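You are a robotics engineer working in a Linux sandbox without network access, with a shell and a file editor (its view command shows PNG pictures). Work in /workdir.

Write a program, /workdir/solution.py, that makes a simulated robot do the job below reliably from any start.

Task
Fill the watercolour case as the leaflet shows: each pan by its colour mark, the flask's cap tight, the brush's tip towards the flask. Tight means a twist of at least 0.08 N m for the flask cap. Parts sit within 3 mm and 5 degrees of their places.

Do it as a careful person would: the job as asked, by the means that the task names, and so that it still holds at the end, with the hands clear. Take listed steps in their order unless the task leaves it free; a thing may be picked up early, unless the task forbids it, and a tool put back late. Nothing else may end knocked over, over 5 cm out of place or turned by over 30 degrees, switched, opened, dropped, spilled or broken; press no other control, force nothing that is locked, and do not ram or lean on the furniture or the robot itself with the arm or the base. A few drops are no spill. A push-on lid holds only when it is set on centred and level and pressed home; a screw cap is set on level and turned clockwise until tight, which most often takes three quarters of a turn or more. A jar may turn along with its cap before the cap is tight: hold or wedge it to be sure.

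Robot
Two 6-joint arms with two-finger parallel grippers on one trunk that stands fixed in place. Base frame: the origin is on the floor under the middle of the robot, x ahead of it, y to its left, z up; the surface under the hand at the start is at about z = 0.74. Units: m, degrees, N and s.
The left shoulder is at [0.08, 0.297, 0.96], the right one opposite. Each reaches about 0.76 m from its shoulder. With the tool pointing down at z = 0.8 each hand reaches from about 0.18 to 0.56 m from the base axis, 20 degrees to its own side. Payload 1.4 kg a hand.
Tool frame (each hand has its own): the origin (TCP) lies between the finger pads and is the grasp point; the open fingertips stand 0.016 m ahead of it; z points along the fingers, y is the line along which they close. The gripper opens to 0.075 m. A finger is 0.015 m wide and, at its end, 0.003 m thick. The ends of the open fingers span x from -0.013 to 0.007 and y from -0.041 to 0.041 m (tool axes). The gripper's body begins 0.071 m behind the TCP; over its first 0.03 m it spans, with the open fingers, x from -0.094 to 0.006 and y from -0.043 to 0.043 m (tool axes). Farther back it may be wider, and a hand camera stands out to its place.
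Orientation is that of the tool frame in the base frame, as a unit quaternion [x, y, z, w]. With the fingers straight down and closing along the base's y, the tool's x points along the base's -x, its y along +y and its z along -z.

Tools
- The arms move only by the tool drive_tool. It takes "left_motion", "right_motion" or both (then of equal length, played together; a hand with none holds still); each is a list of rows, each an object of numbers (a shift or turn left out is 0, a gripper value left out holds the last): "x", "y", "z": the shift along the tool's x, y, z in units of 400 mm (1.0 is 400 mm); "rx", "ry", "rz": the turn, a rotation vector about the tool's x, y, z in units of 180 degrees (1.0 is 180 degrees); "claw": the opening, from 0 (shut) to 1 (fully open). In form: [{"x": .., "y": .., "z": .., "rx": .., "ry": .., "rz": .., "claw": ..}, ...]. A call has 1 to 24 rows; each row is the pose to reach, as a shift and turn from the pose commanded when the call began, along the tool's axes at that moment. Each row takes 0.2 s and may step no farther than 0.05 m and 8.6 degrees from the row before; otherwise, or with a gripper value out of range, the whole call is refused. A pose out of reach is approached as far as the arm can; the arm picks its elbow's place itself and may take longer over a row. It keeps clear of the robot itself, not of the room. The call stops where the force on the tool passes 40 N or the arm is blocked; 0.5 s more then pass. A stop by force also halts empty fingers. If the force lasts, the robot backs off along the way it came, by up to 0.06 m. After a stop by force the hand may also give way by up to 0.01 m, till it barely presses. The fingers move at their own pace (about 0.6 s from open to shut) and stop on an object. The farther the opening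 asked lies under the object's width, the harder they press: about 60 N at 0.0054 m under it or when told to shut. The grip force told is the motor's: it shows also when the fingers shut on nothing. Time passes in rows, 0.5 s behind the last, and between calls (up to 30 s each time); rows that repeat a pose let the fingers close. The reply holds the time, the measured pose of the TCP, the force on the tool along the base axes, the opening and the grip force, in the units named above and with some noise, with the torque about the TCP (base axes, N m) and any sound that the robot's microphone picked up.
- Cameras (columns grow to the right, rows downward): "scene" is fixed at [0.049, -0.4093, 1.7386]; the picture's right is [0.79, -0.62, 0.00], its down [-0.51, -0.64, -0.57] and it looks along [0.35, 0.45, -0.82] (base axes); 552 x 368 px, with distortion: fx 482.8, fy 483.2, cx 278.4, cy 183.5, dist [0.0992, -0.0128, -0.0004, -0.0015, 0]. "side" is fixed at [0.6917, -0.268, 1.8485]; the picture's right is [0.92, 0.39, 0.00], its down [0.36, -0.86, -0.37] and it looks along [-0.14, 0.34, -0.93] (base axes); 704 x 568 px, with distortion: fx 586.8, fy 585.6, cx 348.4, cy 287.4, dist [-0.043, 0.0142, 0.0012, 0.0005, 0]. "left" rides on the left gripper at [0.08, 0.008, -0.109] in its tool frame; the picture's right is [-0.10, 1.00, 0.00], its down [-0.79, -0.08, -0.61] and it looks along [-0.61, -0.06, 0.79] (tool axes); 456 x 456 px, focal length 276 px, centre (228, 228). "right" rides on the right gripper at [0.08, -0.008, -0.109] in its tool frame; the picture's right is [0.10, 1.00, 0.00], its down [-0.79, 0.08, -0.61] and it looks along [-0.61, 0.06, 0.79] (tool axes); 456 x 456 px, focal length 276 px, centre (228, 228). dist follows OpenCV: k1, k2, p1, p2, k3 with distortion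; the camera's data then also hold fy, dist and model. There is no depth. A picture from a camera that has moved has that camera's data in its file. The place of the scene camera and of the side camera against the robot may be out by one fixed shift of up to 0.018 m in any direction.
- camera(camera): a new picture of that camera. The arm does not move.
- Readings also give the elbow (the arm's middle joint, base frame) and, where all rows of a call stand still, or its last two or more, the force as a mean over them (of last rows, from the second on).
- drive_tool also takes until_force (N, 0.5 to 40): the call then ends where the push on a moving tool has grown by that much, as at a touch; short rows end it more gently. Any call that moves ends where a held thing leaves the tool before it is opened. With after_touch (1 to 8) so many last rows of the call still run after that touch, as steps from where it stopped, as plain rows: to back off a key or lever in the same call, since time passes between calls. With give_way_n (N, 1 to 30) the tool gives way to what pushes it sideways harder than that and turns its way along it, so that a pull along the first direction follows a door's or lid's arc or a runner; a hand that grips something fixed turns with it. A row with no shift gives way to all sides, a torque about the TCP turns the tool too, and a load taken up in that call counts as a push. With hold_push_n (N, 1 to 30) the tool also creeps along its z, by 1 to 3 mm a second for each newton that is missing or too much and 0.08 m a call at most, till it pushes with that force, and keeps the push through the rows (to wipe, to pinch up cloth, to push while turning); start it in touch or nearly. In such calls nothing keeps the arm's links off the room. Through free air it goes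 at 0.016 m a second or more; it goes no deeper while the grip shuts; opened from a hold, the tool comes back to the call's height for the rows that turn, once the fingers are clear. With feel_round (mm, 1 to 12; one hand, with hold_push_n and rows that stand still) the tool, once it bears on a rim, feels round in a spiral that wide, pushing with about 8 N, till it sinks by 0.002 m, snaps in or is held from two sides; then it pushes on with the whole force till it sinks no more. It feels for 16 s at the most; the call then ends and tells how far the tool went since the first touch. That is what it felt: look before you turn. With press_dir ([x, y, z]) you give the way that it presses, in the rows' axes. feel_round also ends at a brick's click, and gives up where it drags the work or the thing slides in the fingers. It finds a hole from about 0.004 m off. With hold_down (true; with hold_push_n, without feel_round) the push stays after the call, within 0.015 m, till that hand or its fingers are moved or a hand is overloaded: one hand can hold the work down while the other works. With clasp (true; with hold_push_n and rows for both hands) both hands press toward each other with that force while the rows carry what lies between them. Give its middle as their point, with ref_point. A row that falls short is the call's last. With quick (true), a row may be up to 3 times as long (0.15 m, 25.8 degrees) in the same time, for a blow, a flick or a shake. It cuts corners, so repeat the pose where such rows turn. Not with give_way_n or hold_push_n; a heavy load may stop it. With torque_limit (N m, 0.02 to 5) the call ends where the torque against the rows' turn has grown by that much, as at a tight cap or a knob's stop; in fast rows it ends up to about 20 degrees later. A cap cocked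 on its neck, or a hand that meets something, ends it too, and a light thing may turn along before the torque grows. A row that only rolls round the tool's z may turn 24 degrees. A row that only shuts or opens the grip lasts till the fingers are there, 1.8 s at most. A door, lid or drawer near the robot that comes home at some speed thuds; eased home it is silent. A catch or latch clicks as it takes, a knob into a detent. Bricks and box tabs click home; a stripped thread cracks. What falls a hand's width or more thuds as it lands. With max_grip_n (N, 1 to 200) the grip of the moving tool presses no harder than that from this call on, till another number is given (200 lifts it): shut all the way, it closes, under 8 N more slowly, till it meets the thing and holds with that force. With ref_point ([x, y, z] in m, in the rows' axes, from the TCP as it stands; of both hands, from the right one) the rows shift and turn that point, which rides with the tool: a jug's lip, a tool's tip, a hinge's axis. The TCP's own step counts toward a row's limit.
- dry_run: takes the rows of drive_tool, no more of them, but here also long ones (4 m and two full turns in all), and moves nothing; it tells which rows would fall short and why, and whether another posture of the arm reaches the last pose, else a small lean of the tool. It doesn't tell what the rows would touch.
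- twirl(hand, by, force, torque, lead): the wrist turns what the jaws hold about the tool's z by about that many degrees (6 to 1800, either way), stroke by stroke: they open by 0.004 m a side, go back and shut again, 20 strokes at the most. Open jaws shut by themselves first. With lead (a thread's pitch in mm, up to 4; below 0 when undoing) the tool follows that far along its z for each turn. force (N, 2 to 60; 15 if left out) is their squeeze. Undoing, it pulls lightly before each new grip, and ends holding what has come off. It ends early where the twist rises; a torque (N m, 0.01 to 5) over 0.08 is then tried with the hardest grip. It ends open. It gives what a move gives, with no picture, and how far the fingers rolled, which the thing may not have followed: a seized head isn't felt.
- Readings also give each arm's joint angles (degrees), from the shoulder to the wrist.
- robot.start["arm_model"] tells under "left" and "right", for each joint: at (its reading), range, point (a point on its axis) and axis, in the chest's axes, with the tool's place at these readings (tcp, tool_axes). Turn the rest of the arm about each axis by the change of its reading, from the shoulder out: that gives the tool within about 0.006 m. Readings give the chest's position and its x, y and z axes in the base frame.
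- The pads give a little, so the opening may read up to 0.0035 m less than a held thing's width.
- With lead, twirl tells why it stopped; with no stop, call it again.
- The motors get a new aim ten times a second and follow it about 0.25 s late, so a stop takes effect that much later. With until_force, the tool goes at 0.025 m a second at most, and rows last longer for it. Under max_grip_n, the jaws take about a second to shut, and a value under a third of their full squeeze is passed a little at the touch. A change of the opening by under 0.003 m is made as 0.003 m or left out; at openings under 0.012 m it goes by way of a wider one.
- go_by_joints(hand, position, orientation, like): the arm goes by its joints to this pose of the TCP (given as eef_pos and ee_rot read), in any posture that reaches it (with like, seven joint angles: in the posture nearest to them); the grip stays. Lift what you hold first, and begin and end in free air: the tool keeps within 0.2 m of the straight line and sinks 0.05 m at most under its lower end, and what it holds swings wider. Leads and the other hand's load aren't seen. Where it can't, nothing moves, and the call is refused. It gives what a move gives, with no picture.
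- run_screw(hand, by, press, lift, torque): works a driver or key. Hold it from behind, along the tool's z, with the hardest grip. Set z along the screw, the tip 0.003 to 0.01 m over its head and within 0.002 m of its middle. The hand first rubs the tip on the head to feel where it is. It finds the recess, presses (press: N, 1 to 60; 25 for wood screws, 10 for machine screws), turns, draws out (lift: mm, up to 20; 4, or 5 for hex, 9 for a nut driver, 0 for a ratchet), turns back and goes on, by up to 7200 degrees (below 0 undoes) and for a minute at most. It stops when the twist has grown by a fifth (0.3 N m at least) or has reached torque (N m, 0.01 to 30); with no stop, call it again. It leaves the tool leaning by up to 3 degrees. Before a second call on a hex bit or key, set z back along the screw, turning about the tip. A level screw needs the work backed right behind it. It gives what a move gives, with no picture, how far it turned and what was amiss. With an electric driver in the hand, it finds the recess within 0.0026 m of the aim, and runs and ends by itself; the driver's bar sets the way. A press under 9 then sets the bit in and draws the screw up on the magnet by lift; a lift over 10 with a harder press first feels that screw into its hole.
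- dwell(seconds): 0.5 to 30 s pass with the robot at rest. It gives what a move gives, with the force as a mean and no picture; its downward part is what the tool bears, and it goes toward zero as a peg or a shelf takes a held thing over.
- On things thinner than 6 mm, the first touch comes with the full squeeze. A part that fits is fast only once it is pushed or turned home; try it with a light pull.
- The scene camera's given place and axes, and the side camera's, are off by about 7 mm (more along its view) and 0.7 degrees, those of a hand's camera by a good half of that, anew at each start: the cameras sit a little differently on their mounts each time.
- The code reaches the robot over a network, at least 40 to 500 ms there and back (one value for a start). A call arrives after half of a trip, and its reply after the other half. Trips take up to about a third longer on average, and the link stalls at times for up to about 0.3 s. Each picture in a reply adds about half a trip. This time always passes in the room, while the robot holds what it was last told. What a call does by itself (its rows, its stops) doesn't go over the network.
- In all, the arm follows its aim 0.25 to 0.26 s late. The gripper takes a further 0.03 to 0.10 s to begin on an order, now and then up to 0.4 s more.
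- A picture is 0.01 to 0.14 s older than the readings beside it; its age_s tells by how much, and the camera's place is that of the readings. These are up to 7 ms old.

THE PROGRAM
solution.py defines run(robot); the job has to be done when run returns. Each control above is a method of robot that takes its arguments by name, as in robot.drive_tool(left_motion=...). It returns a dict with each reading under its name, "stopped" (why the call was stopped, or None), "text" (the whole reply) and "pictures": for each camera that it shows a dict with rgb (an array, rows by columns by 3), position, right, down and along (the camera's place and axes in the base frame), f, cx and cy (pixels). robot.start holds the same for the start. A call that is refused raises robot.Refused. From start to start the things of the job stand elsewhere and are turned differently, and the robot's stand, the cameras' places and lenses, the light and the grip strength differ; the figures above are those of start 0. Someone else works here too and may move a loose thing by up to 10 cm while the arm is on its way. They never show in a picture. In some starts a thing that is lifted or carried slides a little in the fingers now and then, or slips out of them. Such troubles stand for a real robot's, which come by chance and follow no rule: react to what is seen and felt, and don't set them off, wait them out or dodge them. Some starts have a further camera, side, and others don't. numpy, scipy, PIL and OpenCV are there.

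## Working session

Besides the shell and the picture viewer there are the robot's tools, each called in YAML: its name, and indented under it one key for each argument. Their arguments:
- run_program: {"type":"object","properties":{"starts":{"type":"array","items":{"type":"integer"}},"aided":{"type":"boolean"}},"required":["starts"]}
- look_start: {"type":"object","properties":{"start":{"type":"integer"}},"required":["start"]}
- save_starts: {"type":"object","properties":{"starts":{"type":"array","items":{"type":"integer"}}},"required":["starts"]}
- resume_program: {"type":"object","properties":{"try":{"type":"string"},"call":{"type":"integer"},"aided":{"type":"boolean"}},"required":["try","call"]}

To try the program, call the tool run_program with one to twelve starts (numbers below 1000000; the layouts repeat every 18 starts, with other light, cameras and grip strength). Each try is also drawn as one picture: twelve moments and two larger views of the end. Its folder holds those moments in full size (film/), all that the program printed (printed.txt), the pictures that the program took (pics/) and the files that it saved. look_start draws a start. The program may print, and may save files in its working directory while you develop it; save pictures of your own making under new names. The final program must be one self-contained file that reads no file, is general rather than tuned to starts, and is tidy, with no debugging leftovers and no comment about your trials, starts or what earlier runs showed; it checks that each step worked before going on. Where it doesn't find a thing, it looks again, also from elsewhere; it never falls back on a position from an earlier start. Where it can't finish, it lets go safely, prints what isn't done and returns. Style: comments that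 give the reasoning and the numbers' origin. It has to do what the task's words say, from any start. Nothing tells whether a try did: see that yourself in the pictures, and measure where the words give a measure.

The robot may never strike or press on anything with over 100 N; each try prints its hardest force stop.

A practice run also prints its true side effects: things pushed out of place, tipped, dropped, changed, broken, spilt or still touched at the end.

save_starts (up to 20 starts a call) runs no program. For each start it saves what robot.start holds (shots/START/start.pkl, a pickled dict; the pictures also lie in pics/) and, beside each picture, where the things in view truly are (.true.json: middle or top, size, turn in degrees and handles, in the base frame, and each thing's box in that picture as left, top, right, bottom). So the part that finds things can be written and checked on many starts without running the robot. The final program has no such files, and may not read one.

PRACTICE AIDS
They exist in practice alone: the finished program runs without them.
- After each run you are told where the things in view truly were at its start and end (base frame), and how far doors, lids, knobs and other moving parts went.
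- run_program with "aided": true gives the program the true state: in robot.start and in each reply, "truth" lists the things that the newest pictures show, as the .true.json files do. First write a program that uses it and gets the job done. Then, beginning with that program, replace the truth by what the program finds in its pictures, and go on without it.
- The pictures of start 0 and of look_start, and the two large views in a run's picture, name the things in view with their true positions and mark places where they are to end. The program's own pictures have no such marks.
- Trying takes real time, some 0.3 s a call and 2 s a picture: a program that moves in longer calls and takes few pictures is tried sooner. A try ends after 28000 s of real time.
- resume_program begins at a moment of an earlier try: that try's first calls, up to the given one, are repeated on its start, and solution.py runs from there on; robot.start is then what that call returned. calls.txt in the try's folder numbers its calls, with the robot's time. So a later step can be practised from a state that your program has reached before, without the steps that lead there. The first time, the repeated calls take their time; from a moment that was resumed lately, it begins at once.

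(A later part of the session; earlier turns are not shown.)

```bash
cd /workdir; cat parts/p3_models.py; cat dev/t52.py; cat dev/x7.py | head -120
```

```text
# ---------------------------------------------------------------- the kit, measured in close pictures
# Each thing's frame has its origin under its middle, on the surface that it stands on.

TABLE = 0.74

CASE_HALF, CASE_INNER, FLOOR, RIM = (125 * MM, 85 * MM), (117.9 * MM, 77.9 * MM), 12.4 * MM, 20 * MM
SOCKET, SOCKET_HALF, SOCKET_INNER, SOCKET_TOP = (88 * MM, 30 * MM), (21.5 * MM,) * 2, (16.5 * MM,) * 2, 23.9 * MM

INSERT_HALF, PLATE = (80 * MM, 54 * MM), 6 * MM
POCKETS = [(x * MM, y * MM) for y in (25, -25) for x in (-54, -18, 18, 54)]      # in the leaflet's order
POCKET_HALF = (11 * MM, 16.5 * MM)
MARK_Y, MARK_HALF = 48 * MM, (10.5 * MM, 4 * MM)
INSERT_PLACE = shift(-30 * MM, 18 * MM, FLOOR)            # where its holes lie over the pins
HOLES, HOLE_RADIUS = [(-36 * MM, -1 * MM), (70 * MM, 3 * MM)], 3.1 * MM
TAB_HALF, TAB_TOP = (4 * MM, 12 * MM), 22 * MM

PAN_HALF, PAN_RIM, PAN_TOP, PAINT_HALF = (10.5 * MM, 16 * MM), 14 * MM, 15 * MM, (9.1 * MM, 14.5 * MM)
BAND_HALF, BAND_FOOT, BAND_TOP = (10.6 * MM, 16.1 * MM), 7.2 * MM, 13.2 * MM
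FLASK_HALF, SHOULDER, FLASK_TOP, NECK_RADIUS, MOUTH_RADIUS = (16 * MM,) * 2, 38 * MM, 48 * MM, 10.4 * MM, 7.2 * MM
CAP_RADIUS, CAP_TOP = 14.5 * MM, 14 * MM

# The brush's frame lies on its axis, halfway along it, with x towards the tip. The cradles don't fix it
# lengthwise; that place is measured in the leaflet's view from above.
BRUSH_PLACE, CRADLES = shift(-16.1 * MM, -58 * MM, 24 * MM), (-54.5 * MM, 11.7 * MM)
BRUSH_HALF, HANDLE_END, FERRULE_END, BRUSH_ON_REST = (77.5 * MM, 5 * MM), 27.8 * MM, 52 * MM, 17 * MM


def add_walls(edges, centre, outer, inner, top, part, step):
    """The insides of four walls on the case's floor; upright faces are darker than level ones."""
    for out in SIDES:
        edges.side((*centre, top), inner, out, UP, 'red', part, [faces(-out)], step=step)
        edges.side((*centre, FLOOR), inner, out, -out, 'red', part, [faces(-out)], step=step, trim=3 * MM)
        half = np.where(out[:2], np.subtract(outer, inner) / 2, outer)
        edges.box((*(centre + out[:2] * np.add(outer, inner) / 2), (top + FLOOR) / 2), (*half, (top - FLOOR) / 2))


def case_edges():
    edges = Edges().rectangle((0, 0, RIM), CASE_HALF, True, 'red', 'rim', step=6 * MM, trim=7 * MM)
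    add_walls(edges, (0, 0), CASE_HALF, CASE_INNER, RIM, 'walls', 8 * MM)
    add_walls(edges, SOCKET, SOCKET_HALF, SOCKET_INNER, SOCKET_TOP, 'socket', 3 * MM)
    for out in SIDES:
        edges.side((0, 0, 2.7 * MM), CASE_HALF, out, UP, 'red', 'foot', [faces(out)], step=12 * MM, trim=7 * MM)
        edges.side((*SOCKET, SOCKET_TOP), SOCKET_HALF, out, UP, 'red', 'socket', [faces(out)], trim=3 * MM)
        edges.side((*SOCKET, FLOOR), SOCKET_HALF, out, out, 'red', 'socket', [faces(out)], trim=3 * MM)
    return edges.done()


def insert_edges():
    edges = Edges().rectangle((0, 0, PLATE), INSERT_HALF, True, 'blue', 'outline', trim=6 * MM, step=4 * MM)
    for x, y in POCKETS:
        edges.rectangle((x, y, PLATE), POCKET_HALF, False, 'blue', 'pockets', step=4 * MM)
        edges.rectangle((x, np.sign(y) * MARK_Y, PLATE + 0.3 * MM), MARK_HALF, False, 'white', 'marks', step=4 * MM)
    for x, y in HOLES:
        edges.circle((x, y, PLATE), HOLE_RADIUS, False, 'blue', 'holes', 12)
    return edges.box((0, 0, (TAB_TOP + PLATE) / 2), np.add((*TAB_HALF, (TAB_TOP - PLATE) / 2), MM)).done()


def pan_edges():
    """The paint stands 1 mm proud of a white rim; below that a painted band runs round the white body."""
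    edges, spacing = Edges(), dict(trim=2 * MM, step=2.5 * MM)
    for out in SIDES:
        edges.side((0, 0, PAN_RIM), PAINT_HALF, out, out, 'white', 'paint', [out], **spacing)
        edges.side((0, 0, BAND_TOP), BAND_HALF, out, UP - out, 'white', 'rim', [out], **spacing)
        edges.side((0, 0, PAN_TOP), PAINT_HALF, out, out, 'white', 'paint', [-out, out + 0.8 * UP], **spacing)
        edges.side((0, 0, PAN_RIM), PAN_HALF, out, -out, 'white', 'rim', [-out, out + 0.8 * UP], **spacing)
        edges.side((0, 0, PAN_RIM), PAN_HALF, out, -out, 'any', 'rim', [-out - 0.8 * UP], **spacing)
        edges.side((0, 0, BAND_FOOT), BAND_HALF, out, -UP, 'white', 'band', [faces(out, 0.35)], **spacing)
        edges.side((0, 0, 1 * MM), PAN_HALF, out, UP, 'white', 'foot', [faces(out, 0.35)], **spacing)
    return edges.done()


def flask_edges():
    """Mostly the outline: the side towards the camera is darker than the shoulder only in a steep view."""
    edges = Edges().block((0, 0), FLASK_HALF, 1.3 * MM, SHOULDER, 'cold', 'body')
    for out in SIDES:
        edges.side((0, 0, SHOULDER), FLASK_HALF, out, -out, 'blue', 'shoulder', [out, 0.45 * UP - out], trim=3 * MM)
    edges.circle(FLASK_TOP * UP, MOUTH_RADIUS, False, 'blue', 'neck', 24)
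    edges.circle(FLASK_TOP * UP, NECK_RADIUS, True, 'blue', 'neck', 24, lambda out: [faces(out), 0.45 * UP - out])
    return edges.box((0, 0, 43 * MM), (9 * MM, 9 * MM, 4 * MM)).done()


def lying_flask_edges():
    """With the neck along x. From the foot's side the neck's end shows as an outline, from the other the mouth does."""
    radius, end, ahead = FLASK_HALF[0], FLASK_TOP - SHOULDER / 2, SIDES[0]
    edges = Edges().block((0, 0), (SHOULDER / 2, radius), 1 * MM, 2 * radius, 'cold', 'body')
    for angle in np.arange(0, 360, 20) * DEG:
        out, centre = np.array([0, np.cos(angle), np.sin(angle)]), end * ahead + radius * UP
        along = np.cross(ahead, out)
        edges.point(centre + NECK_RADIUS * out, along, -ahead, 'cold', 'neck', [0.3 * UP - ahead, out - 0.3 * UP])
        edges.point(centre + MOUTH_RADIUS * out, along, out, 'blue', 'neck', [faces(ahead, 0.3)])
    return edges.box((end - 6 * MM, 0, radius), (5 * MM, 9 * MM, 9 * MM)).done()


def lying_pan_edges():
    """On a long side, with the paint towards x: the white foot, and the thin white rim beyond the band."""
    top, length, band, rim = 2 * PAN_HALF[0], PAN_HALF[1], BAND_FOOT - PAN_TOP / 2, BAND_TOP - PAN_TOP / 2
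    middle = (band - PAN_TOP / 2) / 2, 0
    edges = Edges().block(middle, (BAND_FOOT / 2, length), 0.5 * MM, top, 'white', 'foot', SIDES[1:])
    edges.line((band, -length, top), (band, length, top), (-1, 0, 0), 'white', 'band')
    return edges.line((rim, -length, top), (rim, length, top), (1, 0, 0), 'white', 'rim').done()


def cap_edges():
    """The outline only: on the near side the top's edge and the ribs' upper ends look alike. The smooth
    top is 0.5 mm narrower than the ribs, and dark where the hand shades it."""
    edges = Edges().circle(CAP_TOP * UP, CAP_RADIUS - 0.5 * MM, True, 'any', 'top', 48, lambda out: [0.2 * UP - out])
    return edges.circle(0 * UP, CAP_RADIUS - 0.2 * MM, True, 'white', 'foot', 48, lambda out: [faces(out, 0.3)]).done()


def brush_edges():
    """As seen from along its z; the handle tapers over its last 14 mm to a radius of 2.7 mm. Its flanks
    are shaded, so that it looks 0.3 mm a side thinner than it is."""
    edges, end, radius = Edges(), BRUSH_HALF[0], BRUSH_HALF[1] - 0.3 * MM
    for s in (1, -1):
        taper = 14 * MM - end, s * radius, 0
        edges.line(taper, (HANDLE_END, s * radius, 0), (0, -s, 0), 'crimson', 'handle', step=4 * MM)
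        edges.line((-end, s * 2.7 * MM, 0), taper, (0, -s, 0), 'crimson', 'handle')
    across = dict(step=0.5 * MM, trim=0)
    for x, z, channel in ((HANDLE_END, 4.8 * MM, 'crimson'), (FERRULE_END, 4.3 * MM, 'white')):
        edges.line((x, -2 * MM, z), (x, 2 * MM, z), (-1, 0, 0), channel, 'ferrule', **across)
    return edges.line((-end, -MM, 2.5 * MM), (-end, MM, 2.5 * MM), (1, 0, 0), 'crimson', 'end', **across).done()


def finger_edges(gap):
    """The fingers' outlines against a bright ground, in the tool's frame."""
    edges = Edges()
    for s in (1, -1):
        def at(x, out, z):
            return np.array([x * MM, s * (gap / 2 + out * MM), z * MM])
        back = [at(6, 3.4, 12.5), at(6, 5.7, -1), at(6, 7.7, -12), at(6, 10.6, -19), at(6, 16.4, -33)]
        for a, b in zip(back, back[1:]):
            edges.line(a, b, (0, s, 0), 'red', 'back', (), 1.5 * MM, 0)
        edges.line(at(-6, 0.1, 15.8), at(-25.5, 0.55, -4.1), (0, -s, 0), 'red', 'face', (), 1.5 * MM, 0)
        edges.line(at(5.5, 0.6, 16.2), at(5.5, 1.6, 16.2), (1, 0, 1), 'red', 'tip', (), 0.3 * MM, 0)
    edges.done().when[:] = -UP            # the camera is behind the tips
    return edges


def finger_hulls(gap):
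    """Each finger as two convex pieces: a triangular plate, straight on the camera's side, that thickens upward."""
    sections = [(16.5, -6, 3), (-15, -36, 8.5), (-71, -88, 32)]          # z, x of the slanted edge, thickness
    return [np.array([(x * MM, s * (gap / 2 + out * MM), z * MM) for z, far, thick in pair
                      for x, out in ((6.5, 0), (6.5, thick), (far, 0), (far, 3))])
            for s in (1, -1) for pair in zip(sections, sections[1:])]


class Kind:
    """A kind of thing: its edges, its size, the boxes that fingers must keep off, how it is searched for
    (the height and channel of each top face, and the cell size) and after which turn it looks the same.
    A part named as telling shows which end is which."""

    def __init__(self, edges, half, height, solids, tops, cell, period=np.pi, telling=None):
        self.edges, self.half, self.height = edges, np.array(half), height
        self.solids = solids or [((0, 0, height / 2), (*half, height / 2))]
        self.tops, self.cell, self.period, self.telling = tops, cell, period, telling
        ticks = [np.linspace(-h, h, 2 + int(h / (6 * MM))) for h in half]
        self.footprint = np.array(list(itertools.product(*ticks, [0.0])))

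    def yaws(self, span):
        """Turns within span either way, so close that no edge is more than a cell off."""
        step = 1.5 * self.cell / norm(self.half)
        count = int(min(span, self.period / 2) / step + 0.5)
        return np.arange(-count, count + 1) * step


CASE_SOLIDS = (case_edges().boxes + [((x, BRUSH_PLACE[1, 3], 18 * MM), (3 * MM, 8 * MM, 6.3 * MM)) for x in CRADLES]
               + [(apply(INSERT_PLACE, (*hole, 6 * MM)), (2.6 * MM, 2.6 * MM, 6 * MM)) for hole in HOLES])
TAB_SOLID = ((0, 0, (TAB_TOP + PLATE) / 2), (*TAB_HALF, (TAB_TOP - PLATE) / 2))
FLASK_SOLIDS = [((0, 0, SHOULDER / 2), (*FLASK_HALF, SHOULDER / 2)),
                ((0, 0, FLASK_TOP / 2), (9 * MM, 9 * MM, FLASK_TOP / 2))]
# The brush's rest, in the frame of the brush that lies on it: a plate and two notched blocks.
REST_SOLIDS = [(np.array(centre) * MM, np.array(half) * MM) for centre, half in (
    ((-8, 0, -14.5), (45, 16, 2.5)), ((-41, 0, -7), (3, 9, 6)), ((25, 0, -7), (3, 9, 6)))]

CASE = Kind(case_edges(), CASE_HALF, SOCKET_TOP, CASE_SOLIDS, {RIM: 'red'}, 4 * MM, telling='socket')
INSERT = Kind(insert_edges(), INSERT_HALF, PLATE, [TAB_SOLID], {PLATE: 'white'}, 2.5 * MM, telling='holes')
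PAN = Kind(pan_edges(), PAN_HALF, PAN_TOP, None, {PAN_RIM: 'white'}, 1 * MM)
FLASK = Kind(flask_edges(), FLASK_HALF, FLASK_TOP, FLASK_SOLIDS, {SHOULDER: 'cold', FLASK_TOP: 'blue'},
             1.5 * MM, np.pi / 2)
CAP = Kind(cap_edges(), (CAP_RADIUS,) * 2, CAP_TOP, None, {CAP_TOP: 'white'}, 1.5 * MM, 1e-9)
BRUSH = Kind(brush_edges(), BRUSH_HALF, BRUSH_HALF[1], [((0, 0, 0), (*BRUSH_HALF, BRUSH_HALF[1]))],
             {0.0: 'crimson', 4.8 * MM: 'crimson'}, 2 * MM, 2 * np.pi, 'ferrule')
# What slips from the fingers may tumble. A quarter turn about its y stands it up, or lays the upturned pan on its side.
LYING_FLASK = Kind(lying_flask_edges(), (SHOULDER / 2, FLASK_HALF[0]), 2 * FLASK_HALF[0], None,
                   {2 * FLASK_HALF[0]: 'cold'}, 1.5 * MM, telling='neck')
LYING_PAN = Kind(lying_pan_edges(), (PAN_TOP / 2, PAN_HALF[1]), 2 * PAN_HALF[0], None,
                 {2 * PAN_HALF[0]: 'white'}, 1 * MM, 2 * np.pi, 'rim')
UPTURNED_PAN = Kind(Edges().block((0, 0), PAN_HALF, PAN_TOP - BAND_FOOT, PAN_TOP, 'white', 'foot').done(),
                    PAN_HALF, PAN_TOP, None, {PAN_TOP: 'white'}, 1 * MM)
REST = Kind(None, (53 * MM, 16 * MM), 0.0, REST_SOLIDS, None, None)
from off import *
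P,_=load('065_start179')
items=[];ps=[]
for k in (129,131):
    p=P[k]; print(p.gap,p.q/DEG,p.T[:3,3],p.at['black'][:3,3],p.calibration.gain); ps.append(p); items.append([(PAN.edges,inv(p.T)@p.at['black'],(0,255,0))])
for k in (66,67,68,76):
    p=P[k]; T=inv(p.T)@P[k+1].at['case']@INSERT_PLACE@shift(*POCKETS[0]); e=PAN.edges.above(PLATE+2*MM)
    f=fit_edges(p,e,T,np.array([0.7 * MM, 0.7 * MM, 0.5 * MM, 0.5 * DEG, 0.5 * DEG, 1 * DEG]),(4,2,1.5,1.5))
    print(k,f.count,round(f.share,2),{str(k):tuple(map(int,v)) for k,v in f.parts.items()},to_vec(inv(T)@f.T)*MD); ps.append(p); items.append([(e,f.T,(255,0,255))])
p=P[105]; near=p.at['black']
for form in ('lying pan','upturned pan'):
  for rise in (0,FLOOR,RIM+4*MM):
    for f in spot_askew(p,KINDS[form],flat(*near[:2,3],TABLE+rise,yaw_of(near)),0.12,np.pi)[:2]:
        print(form,f.count,round(f.share,2),round(f.whole,2),f.world[:3,3]*1e3,round(tilt_of(f.world)/DEG),f.colour); last=f if f.share>0.8 else globals().get('last')
ps.append(p); items.append([(LYING_PAN.edges,last.T,(255,0,255))])
ims=[]
for p,it in zip(ps,items):
    u=p.project(it[0][1][:3,3][None])[0].astype(int)
    ims.append(m.overlay(p,it,4,(u[0]-45,u[1]-45,u[0]+45,u[1]+45)))
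m.mont(ims,'/workdir/dev/v.png',4)
def run(robot):
    try: _run(Counted(robot))
    finally: dump()
```

```bash
cd /workdir; cat parts/p2_vision.py
```

```text
# ---------------------------------------------------------------- pictures and edge fitting

# Mixes of red, green and blue in which a thing stands out from what is round it.
CHANNELS = {'red': (1.0, 0.0, 0.0), 'blue': (0.0, 0.25, 0.75),
            'cold': (-1.0, 0.0, 1.0), 'crimson': (1.0, -1.3, 0.0)}


class Picture:
    """One camera picture with its lens; points are given in the camera's own frame."""

    def __init__(self, data, calibration=None):
        self.raw = np.asarray(data['rgb'])
        axes = np.array([data['right'], data['down'], data['along']], float).T
        self.given = pose(Rotation.from_matrix(axes).as_matrix(), data['position'])
        self.focal = np.array([data['f'], data.get('fy', data['f'])], float)
        self.centre = np.array([data['cx'], data['cy']], float) - 0.5     # pixel middles are whole numbers here
        self.dist = np.array(data.get('dist', np.zeros(5)), float)
        self.clear = np.ones(self.raw.shape[:2], np.uint8)               # 0 where the robot hides the view
        self._channels, self.calibration = {}, calibration
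        if calibration:
            self.q = joints_for(calibration.side, self.given @ inv(calibration.given_mount))

    @property
    def T(self):
        """The camera's true pose, as well as it is known by now."""
        return self.calibration.tool(self.q) @ self.calibration.mount

    def rgb(self):
        """Freed of the camera's own brightness and colour cast."""
        return (self.raw * self.calibration.gain).astype(np.float32)

    def channel(self, name):
        if name not in self._channels:
            self._channels[name] = (self.rgb.min(2) if name == 'white'
                                    else self.rgb @ np.array(CHANNELS[name], np.float32))
        return self._channels[name]

    def project(self, points):
        xy = points[..., :2] / np.maximum(points[..., 2:], 1e-3)
        if self.dist.any():
            k1, k2, p1, p2, k3 = self.dist
            x, y = xy[..., 0], xy[..., 1]
            r2 = np.minimum(x * x + y * y, 1.5)      # the polynomial folds back far outside the picture
            grow = 1 + r2 * (k1 + r2 * (k2 + r2 * k3))
            xy = np.stack([x * grow + 2 * p1 * x * y + p2 * (r2 + 2 * x * x),
                           y * grow + 2 * p2 * x * y + p1 * (r2 + 2 * y * y)], -1)
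        return xy * self.focal + self.centre

    def rays(self, pixels):
        pixels = np.asarray(pixels, float)
        xy = (pixels - self.centre) / self.focal
        for _ in range(6 if self.dist.any() else 0):
            xy = xy + (pixels - self.project(np.insert(xy, 2, 1.0, -1))) / self.focal
        return np.insert(xy, 2, 1.0, -1)

    def sees(self, points, border=3):
        pixels = self.project(points)
        size = np.array(self.clear.shape[::-1])
        inside = (points[..., 2] > 0.02) & (pixels >= border).all(-1) & (pixels <= size - 1 - border).all(-1)
        at = np.clip(np.rint(pixels), 0, size - 1).astype(int)
        return inside & (self.clear[at[..., 1], at[..., 0]] > 0)

    def cover(self, points, margin=2):
        """Mark the outline of a convex body as hidden."""
        hull = cv2.convexHull(np.rint(np.clip(self.project(points), -3000, 3000)).astype(np.int32))
        cv2.fillConvexPoly(self.clear, hull, 0)
        cv2.polylines(self.clear, [hull], True, 0, 2 * margin + 1)

    def without(self, bodies):
        """The same picture with these convex bodies (corners in the base frame) marked as hidden."""
        other, back = copy.copy(self), inv(self.T)
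        other.clear = self.clear.copy()
        for corners in bodies:
            if apply(back, corners)[:, 2].min() > 0.02:
                other.cover(apply(back, corners))
        return other

    def colour(self, points):
        """Median colour at those of the points that are in view, or None."""
        points = points[self.sees(points, 1)]
        return np.median(sample(self.rgb, self.project(points)[None])[0], 0) if len(points) else None


def sample(image, pixels, how=cv2.INTER_LINEAR):
    return cv2.remap(image, np.asarray(pixels, np.float32), None, how, borderMode=cv2.BORDER_REPLICATE)


SIDES = np.array([(1.0, 0, 0), (0, 1.0, 0), (-1.0, 0, 0), (0, -1.0, 0)])


def faces(out, least=0.15):
    """An upright face with this normal shows if the eye is that far in front of it for its height."""
    return out - least * UP


class Edges:
    """Points on a thing's edges, each with the edge's direction, the way to its brighter side, the
    channel in which that holds, the part it belongs to and the sides from which it can be seen."""

    def __init__(self):
        self.rows, self.boxes = [], []

    def point(self, at, along, bright, channel, part, when=()):
        self.rows.append((at, along, np.array(bright, float), channel, part, (*when, UP, UP)[:2]))

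    def line(self, a, b, bright, channel, part, when=(), step=3 * MM, trim=1.5 * MM):
        a, b = np.array(a, float), np.array(b, float)
        along, length = unit(b - a), norm(b - a) - 2 * trim
        count = max(2, int(round(length / step)))
        for s in (np.arange(count) + 0.5) / count:
            self.point(a + along * (trim + s * length), along, bright, channel, part, when)
        return self

    def side(self, centre, half, out, *look, **spacing):
        """That side of a level rectangle which lies towards out."""
        middle, reach = centre + out * (*half, 0), np.cross(UP, out) * (*half, 0)
        return self.line(middle - reach, middle + reach, *look, **spacing)

    def rectangle(self, centre, half, inside_bright, channel, part, **spacing):
        for out in SIDES:
            self.side(centre, half, out, -out if inside_bright else out, channel, part, **spacing)
        return self

    def circle(self, centre, radius, inside_bright, channel, part, count=32, when=lambda out: ()):
        for angle in np.arange(count) * 2 * np.pi / count:
            out = np.array([np.cos(angle), np.sin(angle), 0.0])
            self.point(centre + radius * out, np.cross(UP, out), -out if inside_bright else out, channel, part,
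                       when(out))
        return self

    def block(self, middle, half, low, high, channel, part, sides=SIDES):
        """The outline of a bright upright block: its top's far edges, its foot's near ones and the corners between."""
        for out in sides:
            self.side((*middle, high), half, out, -out, channel, part, [-out], trim=2.5 * MM)
            self.side((*middle, low), half, out, UP, channel, part, [faces(out)], trim=2.5 * MM)
            for aside in (np.cross(UP, out), np.cross(out, UP)):
                corner = (*middle, 0) + (out + aside) * (*np.subtract(half, 0.25 * MM), 0)     # a little rounded
                self.line(corner + low * UP, corner + high * UP, -aside - out, channel, part, [faces(out), -aside])
        return self

    def box(self, centre, half):
        """A solid part that can hide edges."""
        self.boxes.append((np.array(centre, float), np.array(half, float)))
        return self

    def done(self):
        self.points, self.along, self.bright, self.channels, self.parts, self.when = map(np.array, zip(*self.rows))
        return self

    def above(self, height):
        """Only the edges that still show when the thing is sunk this deep into something."""
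        other = Edges()
        other.rows, other.boxes = [row for row in self.rows if row[0][2] > height], self.boxes
        return other.done()

    def unhidden(self, eye):
        """Which points can be seen from eye (in the thing's frame) past the thing's own solid parts."""
        ray = unit(eye - self.points) + 1e-9
        seen = ((self.when * ray[:, None]).sum(-1) > 0).all(1)
        for centre, half in self.boxes:
            a, b = (centre - half - self.points) / ray, (centre + half - self.points) / ray
            enter, leave = np.minimum(a, b).max(1), np.maximum(a, b).min(1)
            seen &= ~((leave > enter) & (leave > 2 * MM))
        return seen


def box_corners(centre, half):
    return np.array(centre) + np.array(list(itertools.product((-1, 1), repeat=3))) * half


def edge_pixels(picture, T, edges):
    """For a thing at T in the camera's frame: the edge points in view, their pixels and their normals."""
    points = apply(T, edges.points)
    index = np.flatnonzero(picture.sees(points) & edges.unhidden(inv(T)[:3, 3]))
    points = points[index]
    pixels = picture.project(points)
    along = unit(picture.project(points + 0.1 * MM * edges.along[index] @ T[:3, :3].T) - pixels)
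    normal = along[:, ::-1] * (1, -1)
    bright = picture.project(points + 0.1 * MM * edges.bright[index] @ T[:3, :3].T) - pixels
    return index, pixels, normal * np.where((bright * normal).sum(1) < 0, -1, 1)[:, None]


def find_steps(picture, channels, pixels, normal, reach):
    """Offset along each normal of the clearest dark-to-bright step within reach pixels, and its slope in grey
    levels a pixel. In the channel 'any', every change of colour counts."""
    offsets = np.arange(-reach - 1.0, reach + 1.01, 0.25)
    line = pixels[:, None] + offsets[:, None] * normal[:, None]
    along = (normal[:, ::-1] * (1, -1))[:, None]
    slope = np.zeros((len(line), len(offsets) - 4), np.float32)
    for name in set(channels):
        rows, image = channels == name, picture.rgb if name == 'any' else picture.channel(name)
        profile = np.mean([sample(image, line[rows] + aside * along[rows], cv2.INTER_CUBIC) for aside in (-1, 0, 1)], 0)
        change = profile[:, 4:] - profile[:, :-4]
        slope[rows] = 0.5 * norm(change) if name == 'any' else change
    offsets, middle = offsets[3:-3], slope[:, 1:-1]
    peak = (middle >= slope[:, :-2]) & (middle > slope[:, 2:])
    best = np.argmax(np.where(peak, middle, 0) * np.exp(-0.5 * (offsets / reach) ** 2), 1)
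    rows = np.arange(len(best))
    low, top, high = slope[rows, best], slope[rows, best + 1], slope[rows, best + 2]
    fine = np.clip(0.5 * (high - low) / np.maximum(2 * top - low - high, 1e-6), -1, 1)
    return offsets[best] + 0.25 * fine, np.where(peak[rows, best], top, 0)


class Fit:
    """A thing's pose T in a camera's frame. count edge points agree with it: that is share of those in
    view, and whole of those that face the camera."""

    def __init__(self, T, information=np.zeros((6, 6)), good=(), parts=(), possible=1):
        self.T, self.information = T, information
        self.count = int(np.sum(good))
        self.share, self.whole = self.count / max(len(good), 1), self.count / possible
        self.parts = {part: (good[parts == part].sum(), (parts == part).sum()) for part in set(parts)}

    def covariance(self, beforehand=(2.0,) * 6):
        """Errors of neighbouring edge points go together, so the formal scatter is doubled and has a floor."""
        return (np.linalg.inv(self.information / 4 + np.diag(np.power(beforehand, -2)))
                + np.diag(np.repeat((0.3 * MM, 0.05 * DEG), 3) ** 2))


def fit_edges(picture, edges, T, sigma, reaches=(6, 4, 2.5, 1.5, 1.5), prior=None, least_slope=4.0):
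    """Move the pose T till the model's edges lie on the picture's. sigma tells how far (shift and turn, in
    the thing's axes) the pose may plausibly lie from the prior. Blur and shade make bright things look a
    fraction of a pixel larger or smaller, which must not pass for nearness: that is a seventh unknown."""
    prior, bloom = T if prior is None else prior, 0.0
    stiffness = np.diag(1 / np.square(np.r_[sigma, 0.15]))
    for reach in reaches:
        index, pixels, normal = edge_pixels(picture, T, edges)
        if len(index) < 8:
            return Fit(T)
        offset, slope = find_steps(picture, edges.channels[index], pixels, normal, reach)
        goal, points = pixels + offset[:, None] * normal, edges.points[index]
        trust = np.clip(slope / (4 * least_slope), 0, 1) * (slope > least_slope)
        noise = max(0.25, reach / 4 - 0.15)        # pixels; a quarter pixel is the scatter on a clean edge
        for _ in range(4):
            pixels = picture.project(apply(T, points))
            miss = ((goal - pixels) * normal).sum(1) - bloom
            moves = [np.broadcast_to(e, points.shape) for e in np.eye(3)] + [np.cross(e, points) for e in np.eye(3)]
            J = np.stack([((picture.project(apply(T, points + 1e-6 * move)) - pixels) * normal).sum(1) / 1e-6
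                          for move in moves] + [np.ones(len(points))], 1)
            weight = trust / (1 + (miss / (1.5 * noise)) ** 2) ** 2 / noise ** 2
            information = J.T @ (J * weight[:, None])
            step = np.linalg.solve(information + stiffness,
                                   J.T @ (weight * miss) + stiffness @ np.r_[to_vec(inv(T) @ prior), -bloom])
            T, bloom = T @ from_vec(step[:6]), bloom + step[6]
    good = (slope > least_slope) & (abs(miss) < 0.8)
    shared = information[6, :6]          # what the bloom could explain as well
    information = information[:6, :6] - np.outer(shared, shared) / (information + stiffness)[6, 6]
    return Fit(T, information, good, edges.parts[index], max(edges.unhidden(inv(T)[:3, 3]).sum(), len(index)))


def slope_spectra(picture, channel, grid, size):
    """The picture laid out flat on this grid of points, as the spectra of its slopes and of where it is seen."""
    seen = cv2.erode(picture.sees(grid).astype(np.float32), np.ones((3, 3)))
    distance = np.median(grid[seen > 0, 2] if seen.any() else 1)
    pixels_per_cell = norm(grid[0, 1] - grid[0, 0]) * picture.focal[0] / distance
    smooth = cv2.GaussianBlur(picture.channel(channel), (0, 0), max(0.3, 0.4 * pixels_per_cell))
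    view = cv2.GaussianBlur(sample(smooth, picture.project(grid)), (0, 0), 0.7)
    slope = np.dstack([cv2.Sobel(view, cv2.CV_32F, 1, 0), cv2.Sobel(view, cv2.CV_32F, 0, 1)]) / 8
    # Slopes saturate at a few times the pictures' grain, so that the light hardly matters; a point that
    # is in view and finds no slope counts against the pose.
    field = np.dstack([slope / (norm(slope)[..., None] + 4.0), np.full_like(seen, -0.2)]) * seen[..., None]
    return [cv2.dft(np.pad(layer, (0, size - len(grid)))) for layer in cv2.split(field)]


def search_edges(picture, kind, T, span, yaws, keep):
    """The best few poses within span of T in its own plane. The picture is laid out flat at the height of
    each of the thing's top faces, and the slopes in it are matched with that face's edges for each yaw."""
    edges, cell = kind.edges, kind.cell
    arm, half = int(norm(edges.points[:, :2]).max() / cell) + 2, int(span / cell) + 1
    ticks = np.arange(-arm - half, arm + half + 1) * cell
    size, scores = cv2.getOptimalDFTSize(len(ticks)), np.zeros((len(yaws), 2 * half + 1, 2 * half + 1), np.float32)
    for top, channel in kind.tops.items():
        use = (abs(edges.points[:, 2] - top) < 0.4 * MM) & (edges.bright[:, 2] == 0)
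        points, bright = edges.points[use] / cell, unit(edges.bright[use])
        grid = np.stack(np.broadcast_arrays(ticks, ticks[:, None], top), -1)
        spectra = slope_spectra(picture, channel, apply(T, grid), size)
        for yaw, score in zip(yaws, scores):
            R = turn('z', yaw)[:2, :2]
            at, weight = points[:, :2] @ R.T + arm, np.insert(bright[:, :2] @ R.T, 2, 1.0, 1) / len(points)
            stencil = np.zeros((3, size, size), np.float32)
            for corner in itertools.product((0, 1), repeat=2):
                cells = np.floor(at).astype(int) + corner
                np.add.at(stencil, (slice(None), cells[:, 1], cells[:, 0]), weight.T * np.prod(1 - abs(at - cells), 1))
            product = sum(cv2.mulSpectrums(a, cv2.dft(b), 0, conjB=True) for a, b in zip(spectra, stencil))
            score += cv2.idft(product, flags=cv2.DFT_SCALE | cv2.DFT_REAL_OUTPUT)[:len(score), :len(score)]
    score, best_yaw, found = scores.max(0), scores.argmax(0), []
    while len(found) < keep and score.max() > 0.08:
        row, column = np.unravel_index(score.argmax(), score.shape)
        found.append(T @ flat((column - half) * cell, (row - half) * cell, 0, yaws[best_yaw[row, column]]))
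        cv2.circle(score, (int(column), int(row)), int(10 * MM / cell), 0, -1)
    return found
```

```bash
cd /workdir; grep -l -E "lying|upturned" runs/*/dev.txt | head -30; echo; grep -h -E "lying|upturned" runs/05*/dev.txt runs/06[0-4]*/dev.txt | grep -i -E "askew|fit" | cut -c1-200 | head -40; cat dev/off.py; cat dev/build.sh; ls dev/*.py | tr '\n' ' '
```

```text
runs/045_start131/dev.txt
runs/045_start132/dev.txt
runs/045_start134/dev.txt
runs/045_start136/dev.txt
runs/065_start179/dev.txt

from lib import *
import pickle,m,time,glob
np.set_printoptions(linewidth=200,suppress=True,precision=2)
MD=np.repeat((1e3,1/DEG),3)
def load(run,final=False):
    f=glob.glob(f'/workdir/runs/{run}*/log.pkl')[0]
    D=pickle.load(open(f,'rb')); out=[]
    last={e['side']:e['values'] for e in D['pics']}
    for k,e in enumerate(D['pics']):
        c=Calibration(e['side'],e['mount']); c.values=last[e['side']] if final else e['values']; c.values=c.values if len(c.values)==17 else np.r_[c.values[:12],0,0,c.values[12],0,0]; c.fingers=final or e.get('fingers'); c.views=[None]*7 if c.fingers else []; c.gain=e.get('gain',np.ones(3))
        G=e['given']; p=Picture(dict(rgb=e['rgb'] if 'rgb' in e else cv2.imdecode(e['jpg'],1),right=G[:3,0],down=G[:3,1],along=G[:3,2],position=G[:3,3],f=276.2,cx=228,cy=228),c)
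        p.clear=np.unpackbits(e['clear']).reshape(456,456).copy(); p.gap=e['gap']; p.number=k; p.at=e.get('at'); p.placed=e.get('placed'); p.truth=e.get('truth'); out.append(p)
    return out,D['extra']
def show(ps,items=None,scale=.75,cols=5,crop=(0,0,456,320),gain=1.3,out='/tmp/v.png'):
    ims=[]
    for k,p in enumerate(ps):
        im=m.overlay(p,items[k] if items else [],scale,crop); im=np.clip(im*float(gain),0,255).astype(np.uint8)
        cv2.putText(im,str(p.number),(4,16),0,.5,(0,255,255),1); ims.append(im)
    m.mont(ims,out,cols)
cd /workdir/parts; cat p[0-9]*.py > /workdir/dev/lib.py
if [ -n "$1" ] && [ "$1" != final ]; then cat /workdir/dev/lib.py /workdir/dev/hooks.py /workdir/dev/$1 > /workdir/solution.py; fi
if [ "$1" = "final" ]; then cp /workdir/dev/lib.py /workdir/solution.py; fi
dev/a.py dev/cov.py dev/drv.py dev/e1.py dev/ed.py dev/ev.py dev/hooks.py dev/id1.py dev/id2.py dev/id3.py dev/kin0.py dev/lay.py dev/lib.py dev/m.py dev/meas1.py dev/meas2.py dev/meas3.py dev/off.py dev/par.py dev/pv.py dev/simple.py dev/solution_v1.py dev/t1.py dev/t10.py dev/t11.py dev/t12.py dev/t13.py dev/t14.py dev/t15.py dev/t16.py dev/t17.py dev/t18.py dev/t19.py dev/t2.py dev/t20.py dev/t21.py dev/t22.py dev/t23.py dev/t3.py dev/t30.py dev/t31.py dev/t4.py dev/t40.py dev/t41.py dev/t42.py dev/t43.py dev/t44.py dev/t45.py dev/t46.py dev/t47.py dev/t48.py dev/t49.py dev/t5.py dev/t50.py dev/t51.py dev/t52.py dev/t53.py dev/t6.py dev/t7.py dev/t8.py dev/t9.py dev/x1.py dev/x10.py dev/x11.py dev/x12.py dev/x13.py dev/x14.py dev/x15.py dev/x16.py dev/x17.py dev/x18.py dev/x19.py dev/x2.py dev/x3.py dev/x4.py dev/x5.py dev/x6.py dev/x7.py dev/x8.py dev/x9.py 
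```

```bash
cd /workdir; cat dev/hooks.py; cat dev/t53.py; cat dev/x18.py; cat dev/x19.py; cat dev/x17.py; ls runs | tail -50 | tr '\n' ' '
```

```text
# ======== dev hooks
import pickle, time, sys, json, glob, types
np.set_printoptions(linewidth=200, suppress=True, precision=1)
MD = np.repeat((1e3, 1 / DEG), 3)
PICS = []; STATES = {}; CALLS = [0]; DEPTH = [0]; LAST = {}
class Counted:
    def __init__(self, robot): self.r = robot; self.Refused = robot.Refused; self.start = robot.start
    def __getattr__(self, name):
        f = getattr(self.r, name)
        def g(**k):
            r = f(**k); CALLS[0] += 1
            if r.get('truth'): LAST['truth'] = r['truth']
            if r.get('t'): LAST['t'] = r['t']
            if r.get('stopped'): say('STOPPED', name, r['stopped'])
            if 'out of reach' in r.get('text', ''): say('SHORT', [l for l in r['text'].split('\n') if 'out of reach' in l])
            if name in ('twirl',): say([l for l in r['text'].split('\n') if not l.startswith(('left', 'right', 'chest'))], {k: v for k, v in r.items() if k not in ('text', 'truth', 'pictures') and not k.startswith(('left', 'right', 'chest'))})
            return r
        return g
LOG = open('dev.txt', 'a', buffering=1)
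def say(*a): LOG.write(f"{CALLS[0]:4d} " + ' ' * DEPTH[0] + ' '.join(str(x) for x in a) + '\n')
def fp(T): return f'({T[0,3]*1e3:.1f},{T[1,3]*1e3:.1f},{T[2,3]*1e3-740:.1f},{yaw_of(T)/DEG:.1f})'
def fmt(x):
    if isinstance(x, Hold): return f'<{x.name} {x.hand.side} w{x.width*1e3:.0f} lean{np.degrees(np.arccos(np.clip(-x.taken[2,2],-1,1))):.0f} c{x.cost:.1f} gap{x.hand.gap*1e3:.1f}>'
    if isinstance(x, Hand): return x.side
    if isinstance(x, Picture): return f'p{x.number}'
    if isinstance(x, Fit): return f'fit{x.count}/{x.share:.2f}'
    if isinstance(x, np.ndarray): return fp(x) if x.shape == (4, 4) else (f'way{len(x)}{fp(x[-1])}' if x.ndim == 3 else str(x))
    if isinstance(x, (float, np.floating)): return f'{x*1e3:.1f}m'
    if isinstance(x, (list, tuple)): return '[' + ','.join(fmt(y) for y in x[:6] if not (isinstance(y, np.ndarray) and y.ndim == 2 and y.shape != (4, 4))) + ']'
    if callable(x): return ''
    return str(x)
def trace(cls, name, enter=False, after=None):
    f = getattr(cls, name)
    def g(self, *a, **k):
        if enter: say('>', name, *map(fmt, a)); DEPTH[0] += 1
        old = a[0].grasp if name == 'see_held' else None
        try: r = f(self, *a, **k)
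        finally:
            if enter: DEPTH[0] -= 1
        extra = to_vec(a[0].grasp @ inv(old)) * MD if old is not None else (after(self, a, r) if after else '')
        say('<' if enter else '', name, *([] if enter else map(fmt, a)), '=', fmt(r), extra)
        return r
    setattr(cls, name, g)
_look = Hand.look
def _logged_look(self):
    p = _look(self)
    p.number = len(PICS); job = LAST.get('job')
    PICS.append(dict(jpg=cv2.imencode('.png', p.raw)[1], given=p.given, q=p.q, side=self.side, gap=self.gap, clear=np.packbits(p.clear), at=dict(job.at) if job else None,
        placed=set(job.placed) if job else None, truth=LAST.pop('truth', None), values=self.calibration.values, fingers=bool(self.calibration.fingers), cal=self.calibration))
    return p
Hand.look = _logged_look
def checkpoint(job, tag):
    rs = [h.robot for h in job.hands]
    for h in job.hands: h.robot = None; h.reply = {k: v for k, v in h.reply.items() if k not in ('pictures', 'truth')}
    STATES[CALLS[0]] = pickle.dumps(dict(job=plain(job), calls=CALLS[0]))
    for h, r in zip(job.hands, rs): h.robot = r
    say('CHECKPOINT', tag)
def plain(o):
    if isinstance(o, (Scene, Hand, Calibration, Fit)): return ('OBJ', type(o).__name__, {k: plain(v) for k, v in o.__dict__.items() if k not in ('robot', 'other')})
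    if isinstance(o, list): return [plain(x) for x in o]
    if isinstance(o, tuple): return tuple(plain(x) for x in o)
    return o
def unplain(o):
    if isinstance(o, tuple) and len(o) == 3 and isinstance(o[0], str) and o[0] == 'OBJ':
        x = object.__new__(globals()['Job' if o[1] in ('Handler', 'Job') and 'Job' in globals() else o[1]]); x.__dict__.update({k: unplain(v) for k, v in o[2].items()}); return x
    if isinstance(o, list): return [unplain(x) for x in o]
    if isinstance(o, tuple): return tuple(unplain(x) for x in o)
    return o
def restore(robot, run, call):
    D = pickle.loads(pickle.load(open(glob.glob(f'/workdir/runs/{run}*/states.pkl')[0], 'rb'))[call])
    job = unplain(D['job']); CALLS[0] = call
    for h in job.hands:
        h.robot = robot; c = h.calibration; h.hold = None; h.__dict__.setdefault('misses', [])
        if len(c.values) == 13: c.values = np.r_[c.values[:12], 0, 0, c.values[12], 0, 0]
    job.__dict__.setdefault('fallen', set()); job.places['cap'] = shift(*SOCKET, FLOOR + SHOULDER)
    job.robot = robot; LAST['job'] = job; job.hands[0].other, job.hands[1].other = job.hands[::-1]
    return job
def dump(extra=None):
    pickle.dump(STATES, open('states.pkl', 'wb'))
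    for p in PICS:
        c = p.pop('cal'); p.update(gain=c.gain, mount=c.given_mount)
    pickle.dump(dict(extra=extra, pics=PICS), open('log.pkl', 'wb'))
    import resource; say('PEAK MB', resource.getrusage(resource.RUSAGE_SELF).ru_maxrss // 1024)
def rms(c):
    out = []
    for place in {v[2] for v in c.views}:
        Ts = [c.tool(q) @ c.mount @ f.T for q, f, pl in c.views if pl == place]
        e = np.array([to_vec(inv(flat(*Ts[0][:2, 3], TABLE, yaw_of(Ts[0]))) @ T) for T in Ts]); e[:, [0, 1, 5]] -= e[:, [0, 1, 5]].mean(0); out += list(e)
    return np.sqrt(np.mean(np.square(out), 0)) * MD if out else None
def cal(job):
    for h in job.hands:
        c = h.calibration
        say(h.side, bool(c.fingers), len(c.views), 'off', c.values[:6] / DEG, 'mount', c.values[6:12] * MD, 'base', c.values[12:] * MD[:5], 'rms', rms(c))
def true_of(name):
    t = PICS[-1]['truth']
    if not t: return ''
    t = t['things'] if isinstance(t, dict) else t
    at = LAST['job'].at.get(name)
    t = [x for x in t if x['name'].endswith('pan' if name in PAINTS else name.split()[-1])]
    if not t or at is None: return ''
    x = min(t, key=lambda x: norm(np.array(x['centre'][:2]) - at[:2, 3]))
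    return f"true({x['centre'][0]*1e3:.0f},{x['centre'][1]*1e3:.0f},{x['foot_top_z'][0]*1e3-740:.0f},{x['yaw']:.0f},t{x['tilt']})"
for n in ('pick', 'set_aside', 'bring_case', 'pull_insert', 'search'): trace(Handler, n, True)
for n in ('see_held', 'close_on', 'case_route', 'carry'): trace(Handler, n)
trace(Handler, 'settle', after=lambda s, a, r: (a[0].pose[:3, 3] - a[1][:3, 3]) * 1e3)
trace(Handler, 'see', after=lambda s, a, r: fp(s.at[a[1]]) + true_of(a[1]))
trace(Handler, 'see_base', after=lambda s, a, r: fp(s.at['case']) + true_of('case'))
trace(Handler, 'view_case', after=lambda s, a, r: fp(s.at['case']) + true_of('case'))
trace(Handler, 'calibrate', after=lambda s, a, r: cal(s))
trace(Handler, 'survey', after=lambda s, a, r: {k: fp(T) for k, T in s.at.items()})
for n in ('install', 'put_in'): trace(Job, n, True)
trace(Job, 'aim')
trace(Job, 'lower', after=lambda s, a, r: to_vec(inv(a[1]) @ a[0].pose) * MD)
trace(Job, 'tip_in', after=lambda s, a, r: to_vec(inv(a[1]) @ a[0].pose) * MD)
trace(Job, 'sits', after=lambda s, a, r: f"{fmt(LAST['fit'][0])} {to_vec(LAST['fit'][1]) * MD} {true_of(a[1])}")
_fit_edges = fit_edges
def fit_edges(picture, edges, T, *a, **k):
    f = _fit_edges(picture, edges, T, *a, **k); LAST['fit'] = f, inv(T) @ f.T
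    return f
trace(Job, 'twist', after=lambda s, a, r: f'{a[0].twist} {a[0].gap}')
def print(*a):
    import builtins, traceback
    if 'broke' in a[0]: say(traceback.format_exc())
    builtins.print(*a)
trace(Job, 'tip_on', after=lambda s, a, r: to_vec(inv(a[1]) @ a[0].pose) * MD); trace(Job, 'tighten', True); trace(Job, 'put_back', True); trace(Job, 'achieve', True)
def _forms(s, name): return ' '.join(f + fp(s.at[f]) + f't{tilt_of(s.at[f])/DEG:.0f}' + true_of(f) for f in (name, *TUMBLED.get(KINDS[name], ())) if f in s.at)
trace(Job, 'see_askew', after=lambda s, a, r: _forms(s, a[1])); trace(Job, 'stand_up', True)

trace(Job, 'inspect', True); trace(Job, 'read_marks', after=lambda s, a, r: all(np.allclose(s.places[n], INSERT_PLACE @ shift(*xy)) for n, xy in zip(PAINTS, POCKETS)))
for n in ('survey', 'bring_case', 'calibrate', 'achieve'):
    def _wrap(n=n, f=getattr(Job, n)):
        def g(self, *a, **k):
            r = f(self, *a, **k)
            if DEPTH[0] == 0: checkpoint(self, f"{n} {a} t={LAST.get('t')} cpu={time.process_time():.0f}")
            return r
        setattr(Job, n, g)
    _wrap()
_init = Job.__init__
def _logged_init(self, robot):
    _init(self, robot); LAST['job'] = self
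Job.__init__ = _logged_init
_run = run
MOVES = []
_follow = Hand.follow
def _logged_follow(self, path, gap=None, rest=1, **o):
    q0 = self.q; was = self.astray
    r = _follow(self, path, gap, rest, **o)
    MOVES.append(dict(side=self.side, q0=q0, path=self.calibration.readings(np.array(path)), cmd=joints_for(self.side, self.command), q=self.q, ok=r and not was and not self.astray,
                      rest=rest, by=sys._getframe(1).f_code.co_name, by2=sys._getframe(2).f_code.co_name, held=self.hold.name if self.hold else None, call=CALLS[0]))
    return r
Hand.follow = _logged_follow
_dump = dump
def dump(extra=None):
    _dump(extra); pickle.dump(MOVES, open('moves.pkl', 'wb'))
from off import *
import lib,inspect,re
src=inspect.getsource(lib.search_edges).replace("    while len(found)","    SC.append(score.max())\n    while len(found)")
lib.SC=[]; exec(src,lib.__dict__)
for run in sorted(glob.glob('/workdir/runs/06[125]_*'))+sorted(glob.glob('/workdir/runs/059_*')):
    L=open(run+'/dev.txt').read()
    ks=[(int(k),n) for k,n in re.findall(r'see p(\d+) (black|brown|yellow) 20.0m',L)]
    P,_=load(run.split('/')[-1]); out=[]
    for k,n in ks:
        p=P[k]; at=P[k+1].at.get(n) if 'see p%d %s 20.0m 209.4m = True'%(k,n) in L else p.at[n]
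        lib.search_edges(p,PAN,inv(p.T)@level(at),0.02,PAN.yaws(12*DEG),1); out.append(f'{n[:3]} {lib.SC[-1]:.2f}')
    print(run[-12:],*out)
def run(robot):
    robot = Counted(robot)
    job = restore(robot, '062_start182', 479)
    hold = job.way_in('flask'); hand = hold.hand; job.use(hand)
    T = job.at['flask'] @ hold.taken
    def rep(tag): say(tag, (hand.pose[:3, 3] - T[:3, 3]) * 1e3, 'cmd-read', (hand.command[:3, 3] - hand.read[:3, 3]) * 1e3, 'cmd', joints_for('right', hand.command) / DEG, 'q', hand.q / DEG, hand.reply['right_joint angles'], hand.reply['right_ft_force'], hand.reply['t'])
    for variant in range(3):
        hand.travel(hand.lifted(T, job.HOVER), gap=0.054); rep('hover')
        above = hand.lifted(T, 0.022)
        hand.move(above, T, speed=0.05); rep('down')
        if variant == 0:
            for k in range(3): hand.drive([hand.command] * 2); rep('still')
            hand.take(robot.dwell(seconds=2)); rep('dwell')
            hand.fingers(0.04); rep('fingers')
            hand.fingers(0.054); rep('fingers')
        if variant == 1:
            hand.fingers(0.04); rep('fingers')
            hand.take(robot.dwell(seconds=2)); rep('dwell')
            hand.fingers(0.054); rep('fingers')
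        if variant == 2:
            for k in range(5):
                miss = T[:3, 3] - hand.pose[:3, 3]
                hand.drive([shift(*0.6 * miss) @ hand.command] * 2); rep('settle')
            hand.fingers(0); rep('shut')
            hand.take(robot.dwell(seconds=2)); rep('dwell')
            hand.fingers(0.054)
        hand.rise(0.05)
    dump()
def run(robot):
    robot = Counted(robot)
    job = restore(robot, '062_start182', 479)
    job.at['flask'] = shift(0.004, 0, 0) @ job.at['flask']
    try:
        for n in ('flask',): job.achieve(n)
    finally: dump()
def run(robot):
    L = Hand(robot, 'left'); R = Hand(robot, 'right'); L.other, R.other = R, L
    R.travel(tool_pose((0.211, -0.4995, 0.999), -53 * DEG))
    rng = np.random.default_rng(1); out = []
    def row(T): return dict(zip(('x', 'y', 'z', 'rx', 'ry', 'rz'), map(float, to_vec(inv(L.command) @ T) / np.repeat((0.4, np.pi), 3))))
    while len(out) < 900:
        p = np.array([rng.uniform(0.16, 0.34), rng.uniform(-0.2, 0.4), rng.uniform(0.76, 0.93)])
        T = tool_pose(p, L.azimuth(p) + rng.uniform(-115, 115) * DEG, rng.choice([-10, 0, 0, 5, 10, 20, 30, 40]) * DEG, rng.choice([0, 0, 0, -10, 10]) * DEG)
        q = joints_for('left', T)
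        if np.minimum(q - JOINT_LOW, JOINT_HIGH - q).min() < 3 * DEG or apply(T, (0.08, 0, -0.109))[0] < 0.16: continue
        F = joint_frames('left', q)
        if min(F[3][0, 3], F[4][0, 3]) > 0.26 and apply(T, (0.08, 0, -0.109))[0] > 0.23: continue
        mid = forward('left', (q + L.q) / 2); mid = shift(0.08, 0, 0) @ mid
        try: r = robot.dry_run(left_motion=[row(mid), row(shift(0.08, 0, 0.03) @ T), row(T)])
        except robot.Refused as e: say('refused', e); continue
        out.append((T, r['text']))
    pickle.dump(out, open('dry.pkl', 'wb'))
049_start145 049_start146 049_start147 049_start148 050_start143 051_start143 052_start143 053_start143 054_start143 055_start143 055_start145 055_start148 055_start149 055_start150 055_start151 056_start152 056_start153 056_start154 056_start155 056_start156 056_start166 057_start166 058_start166 059_start157 059_start158 059_start159 059_start160 059_start161 059_start166 060_start159 061_start159 061_start162 061_start163 061_start164 061_start165 061_start172 062_start167 062_start168 062_start169 062_start170 062_start171 062_start182 063_start182 064_start182 065_start173 065_start174 065_start175 065_start176 065_start178 065_start179 
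```

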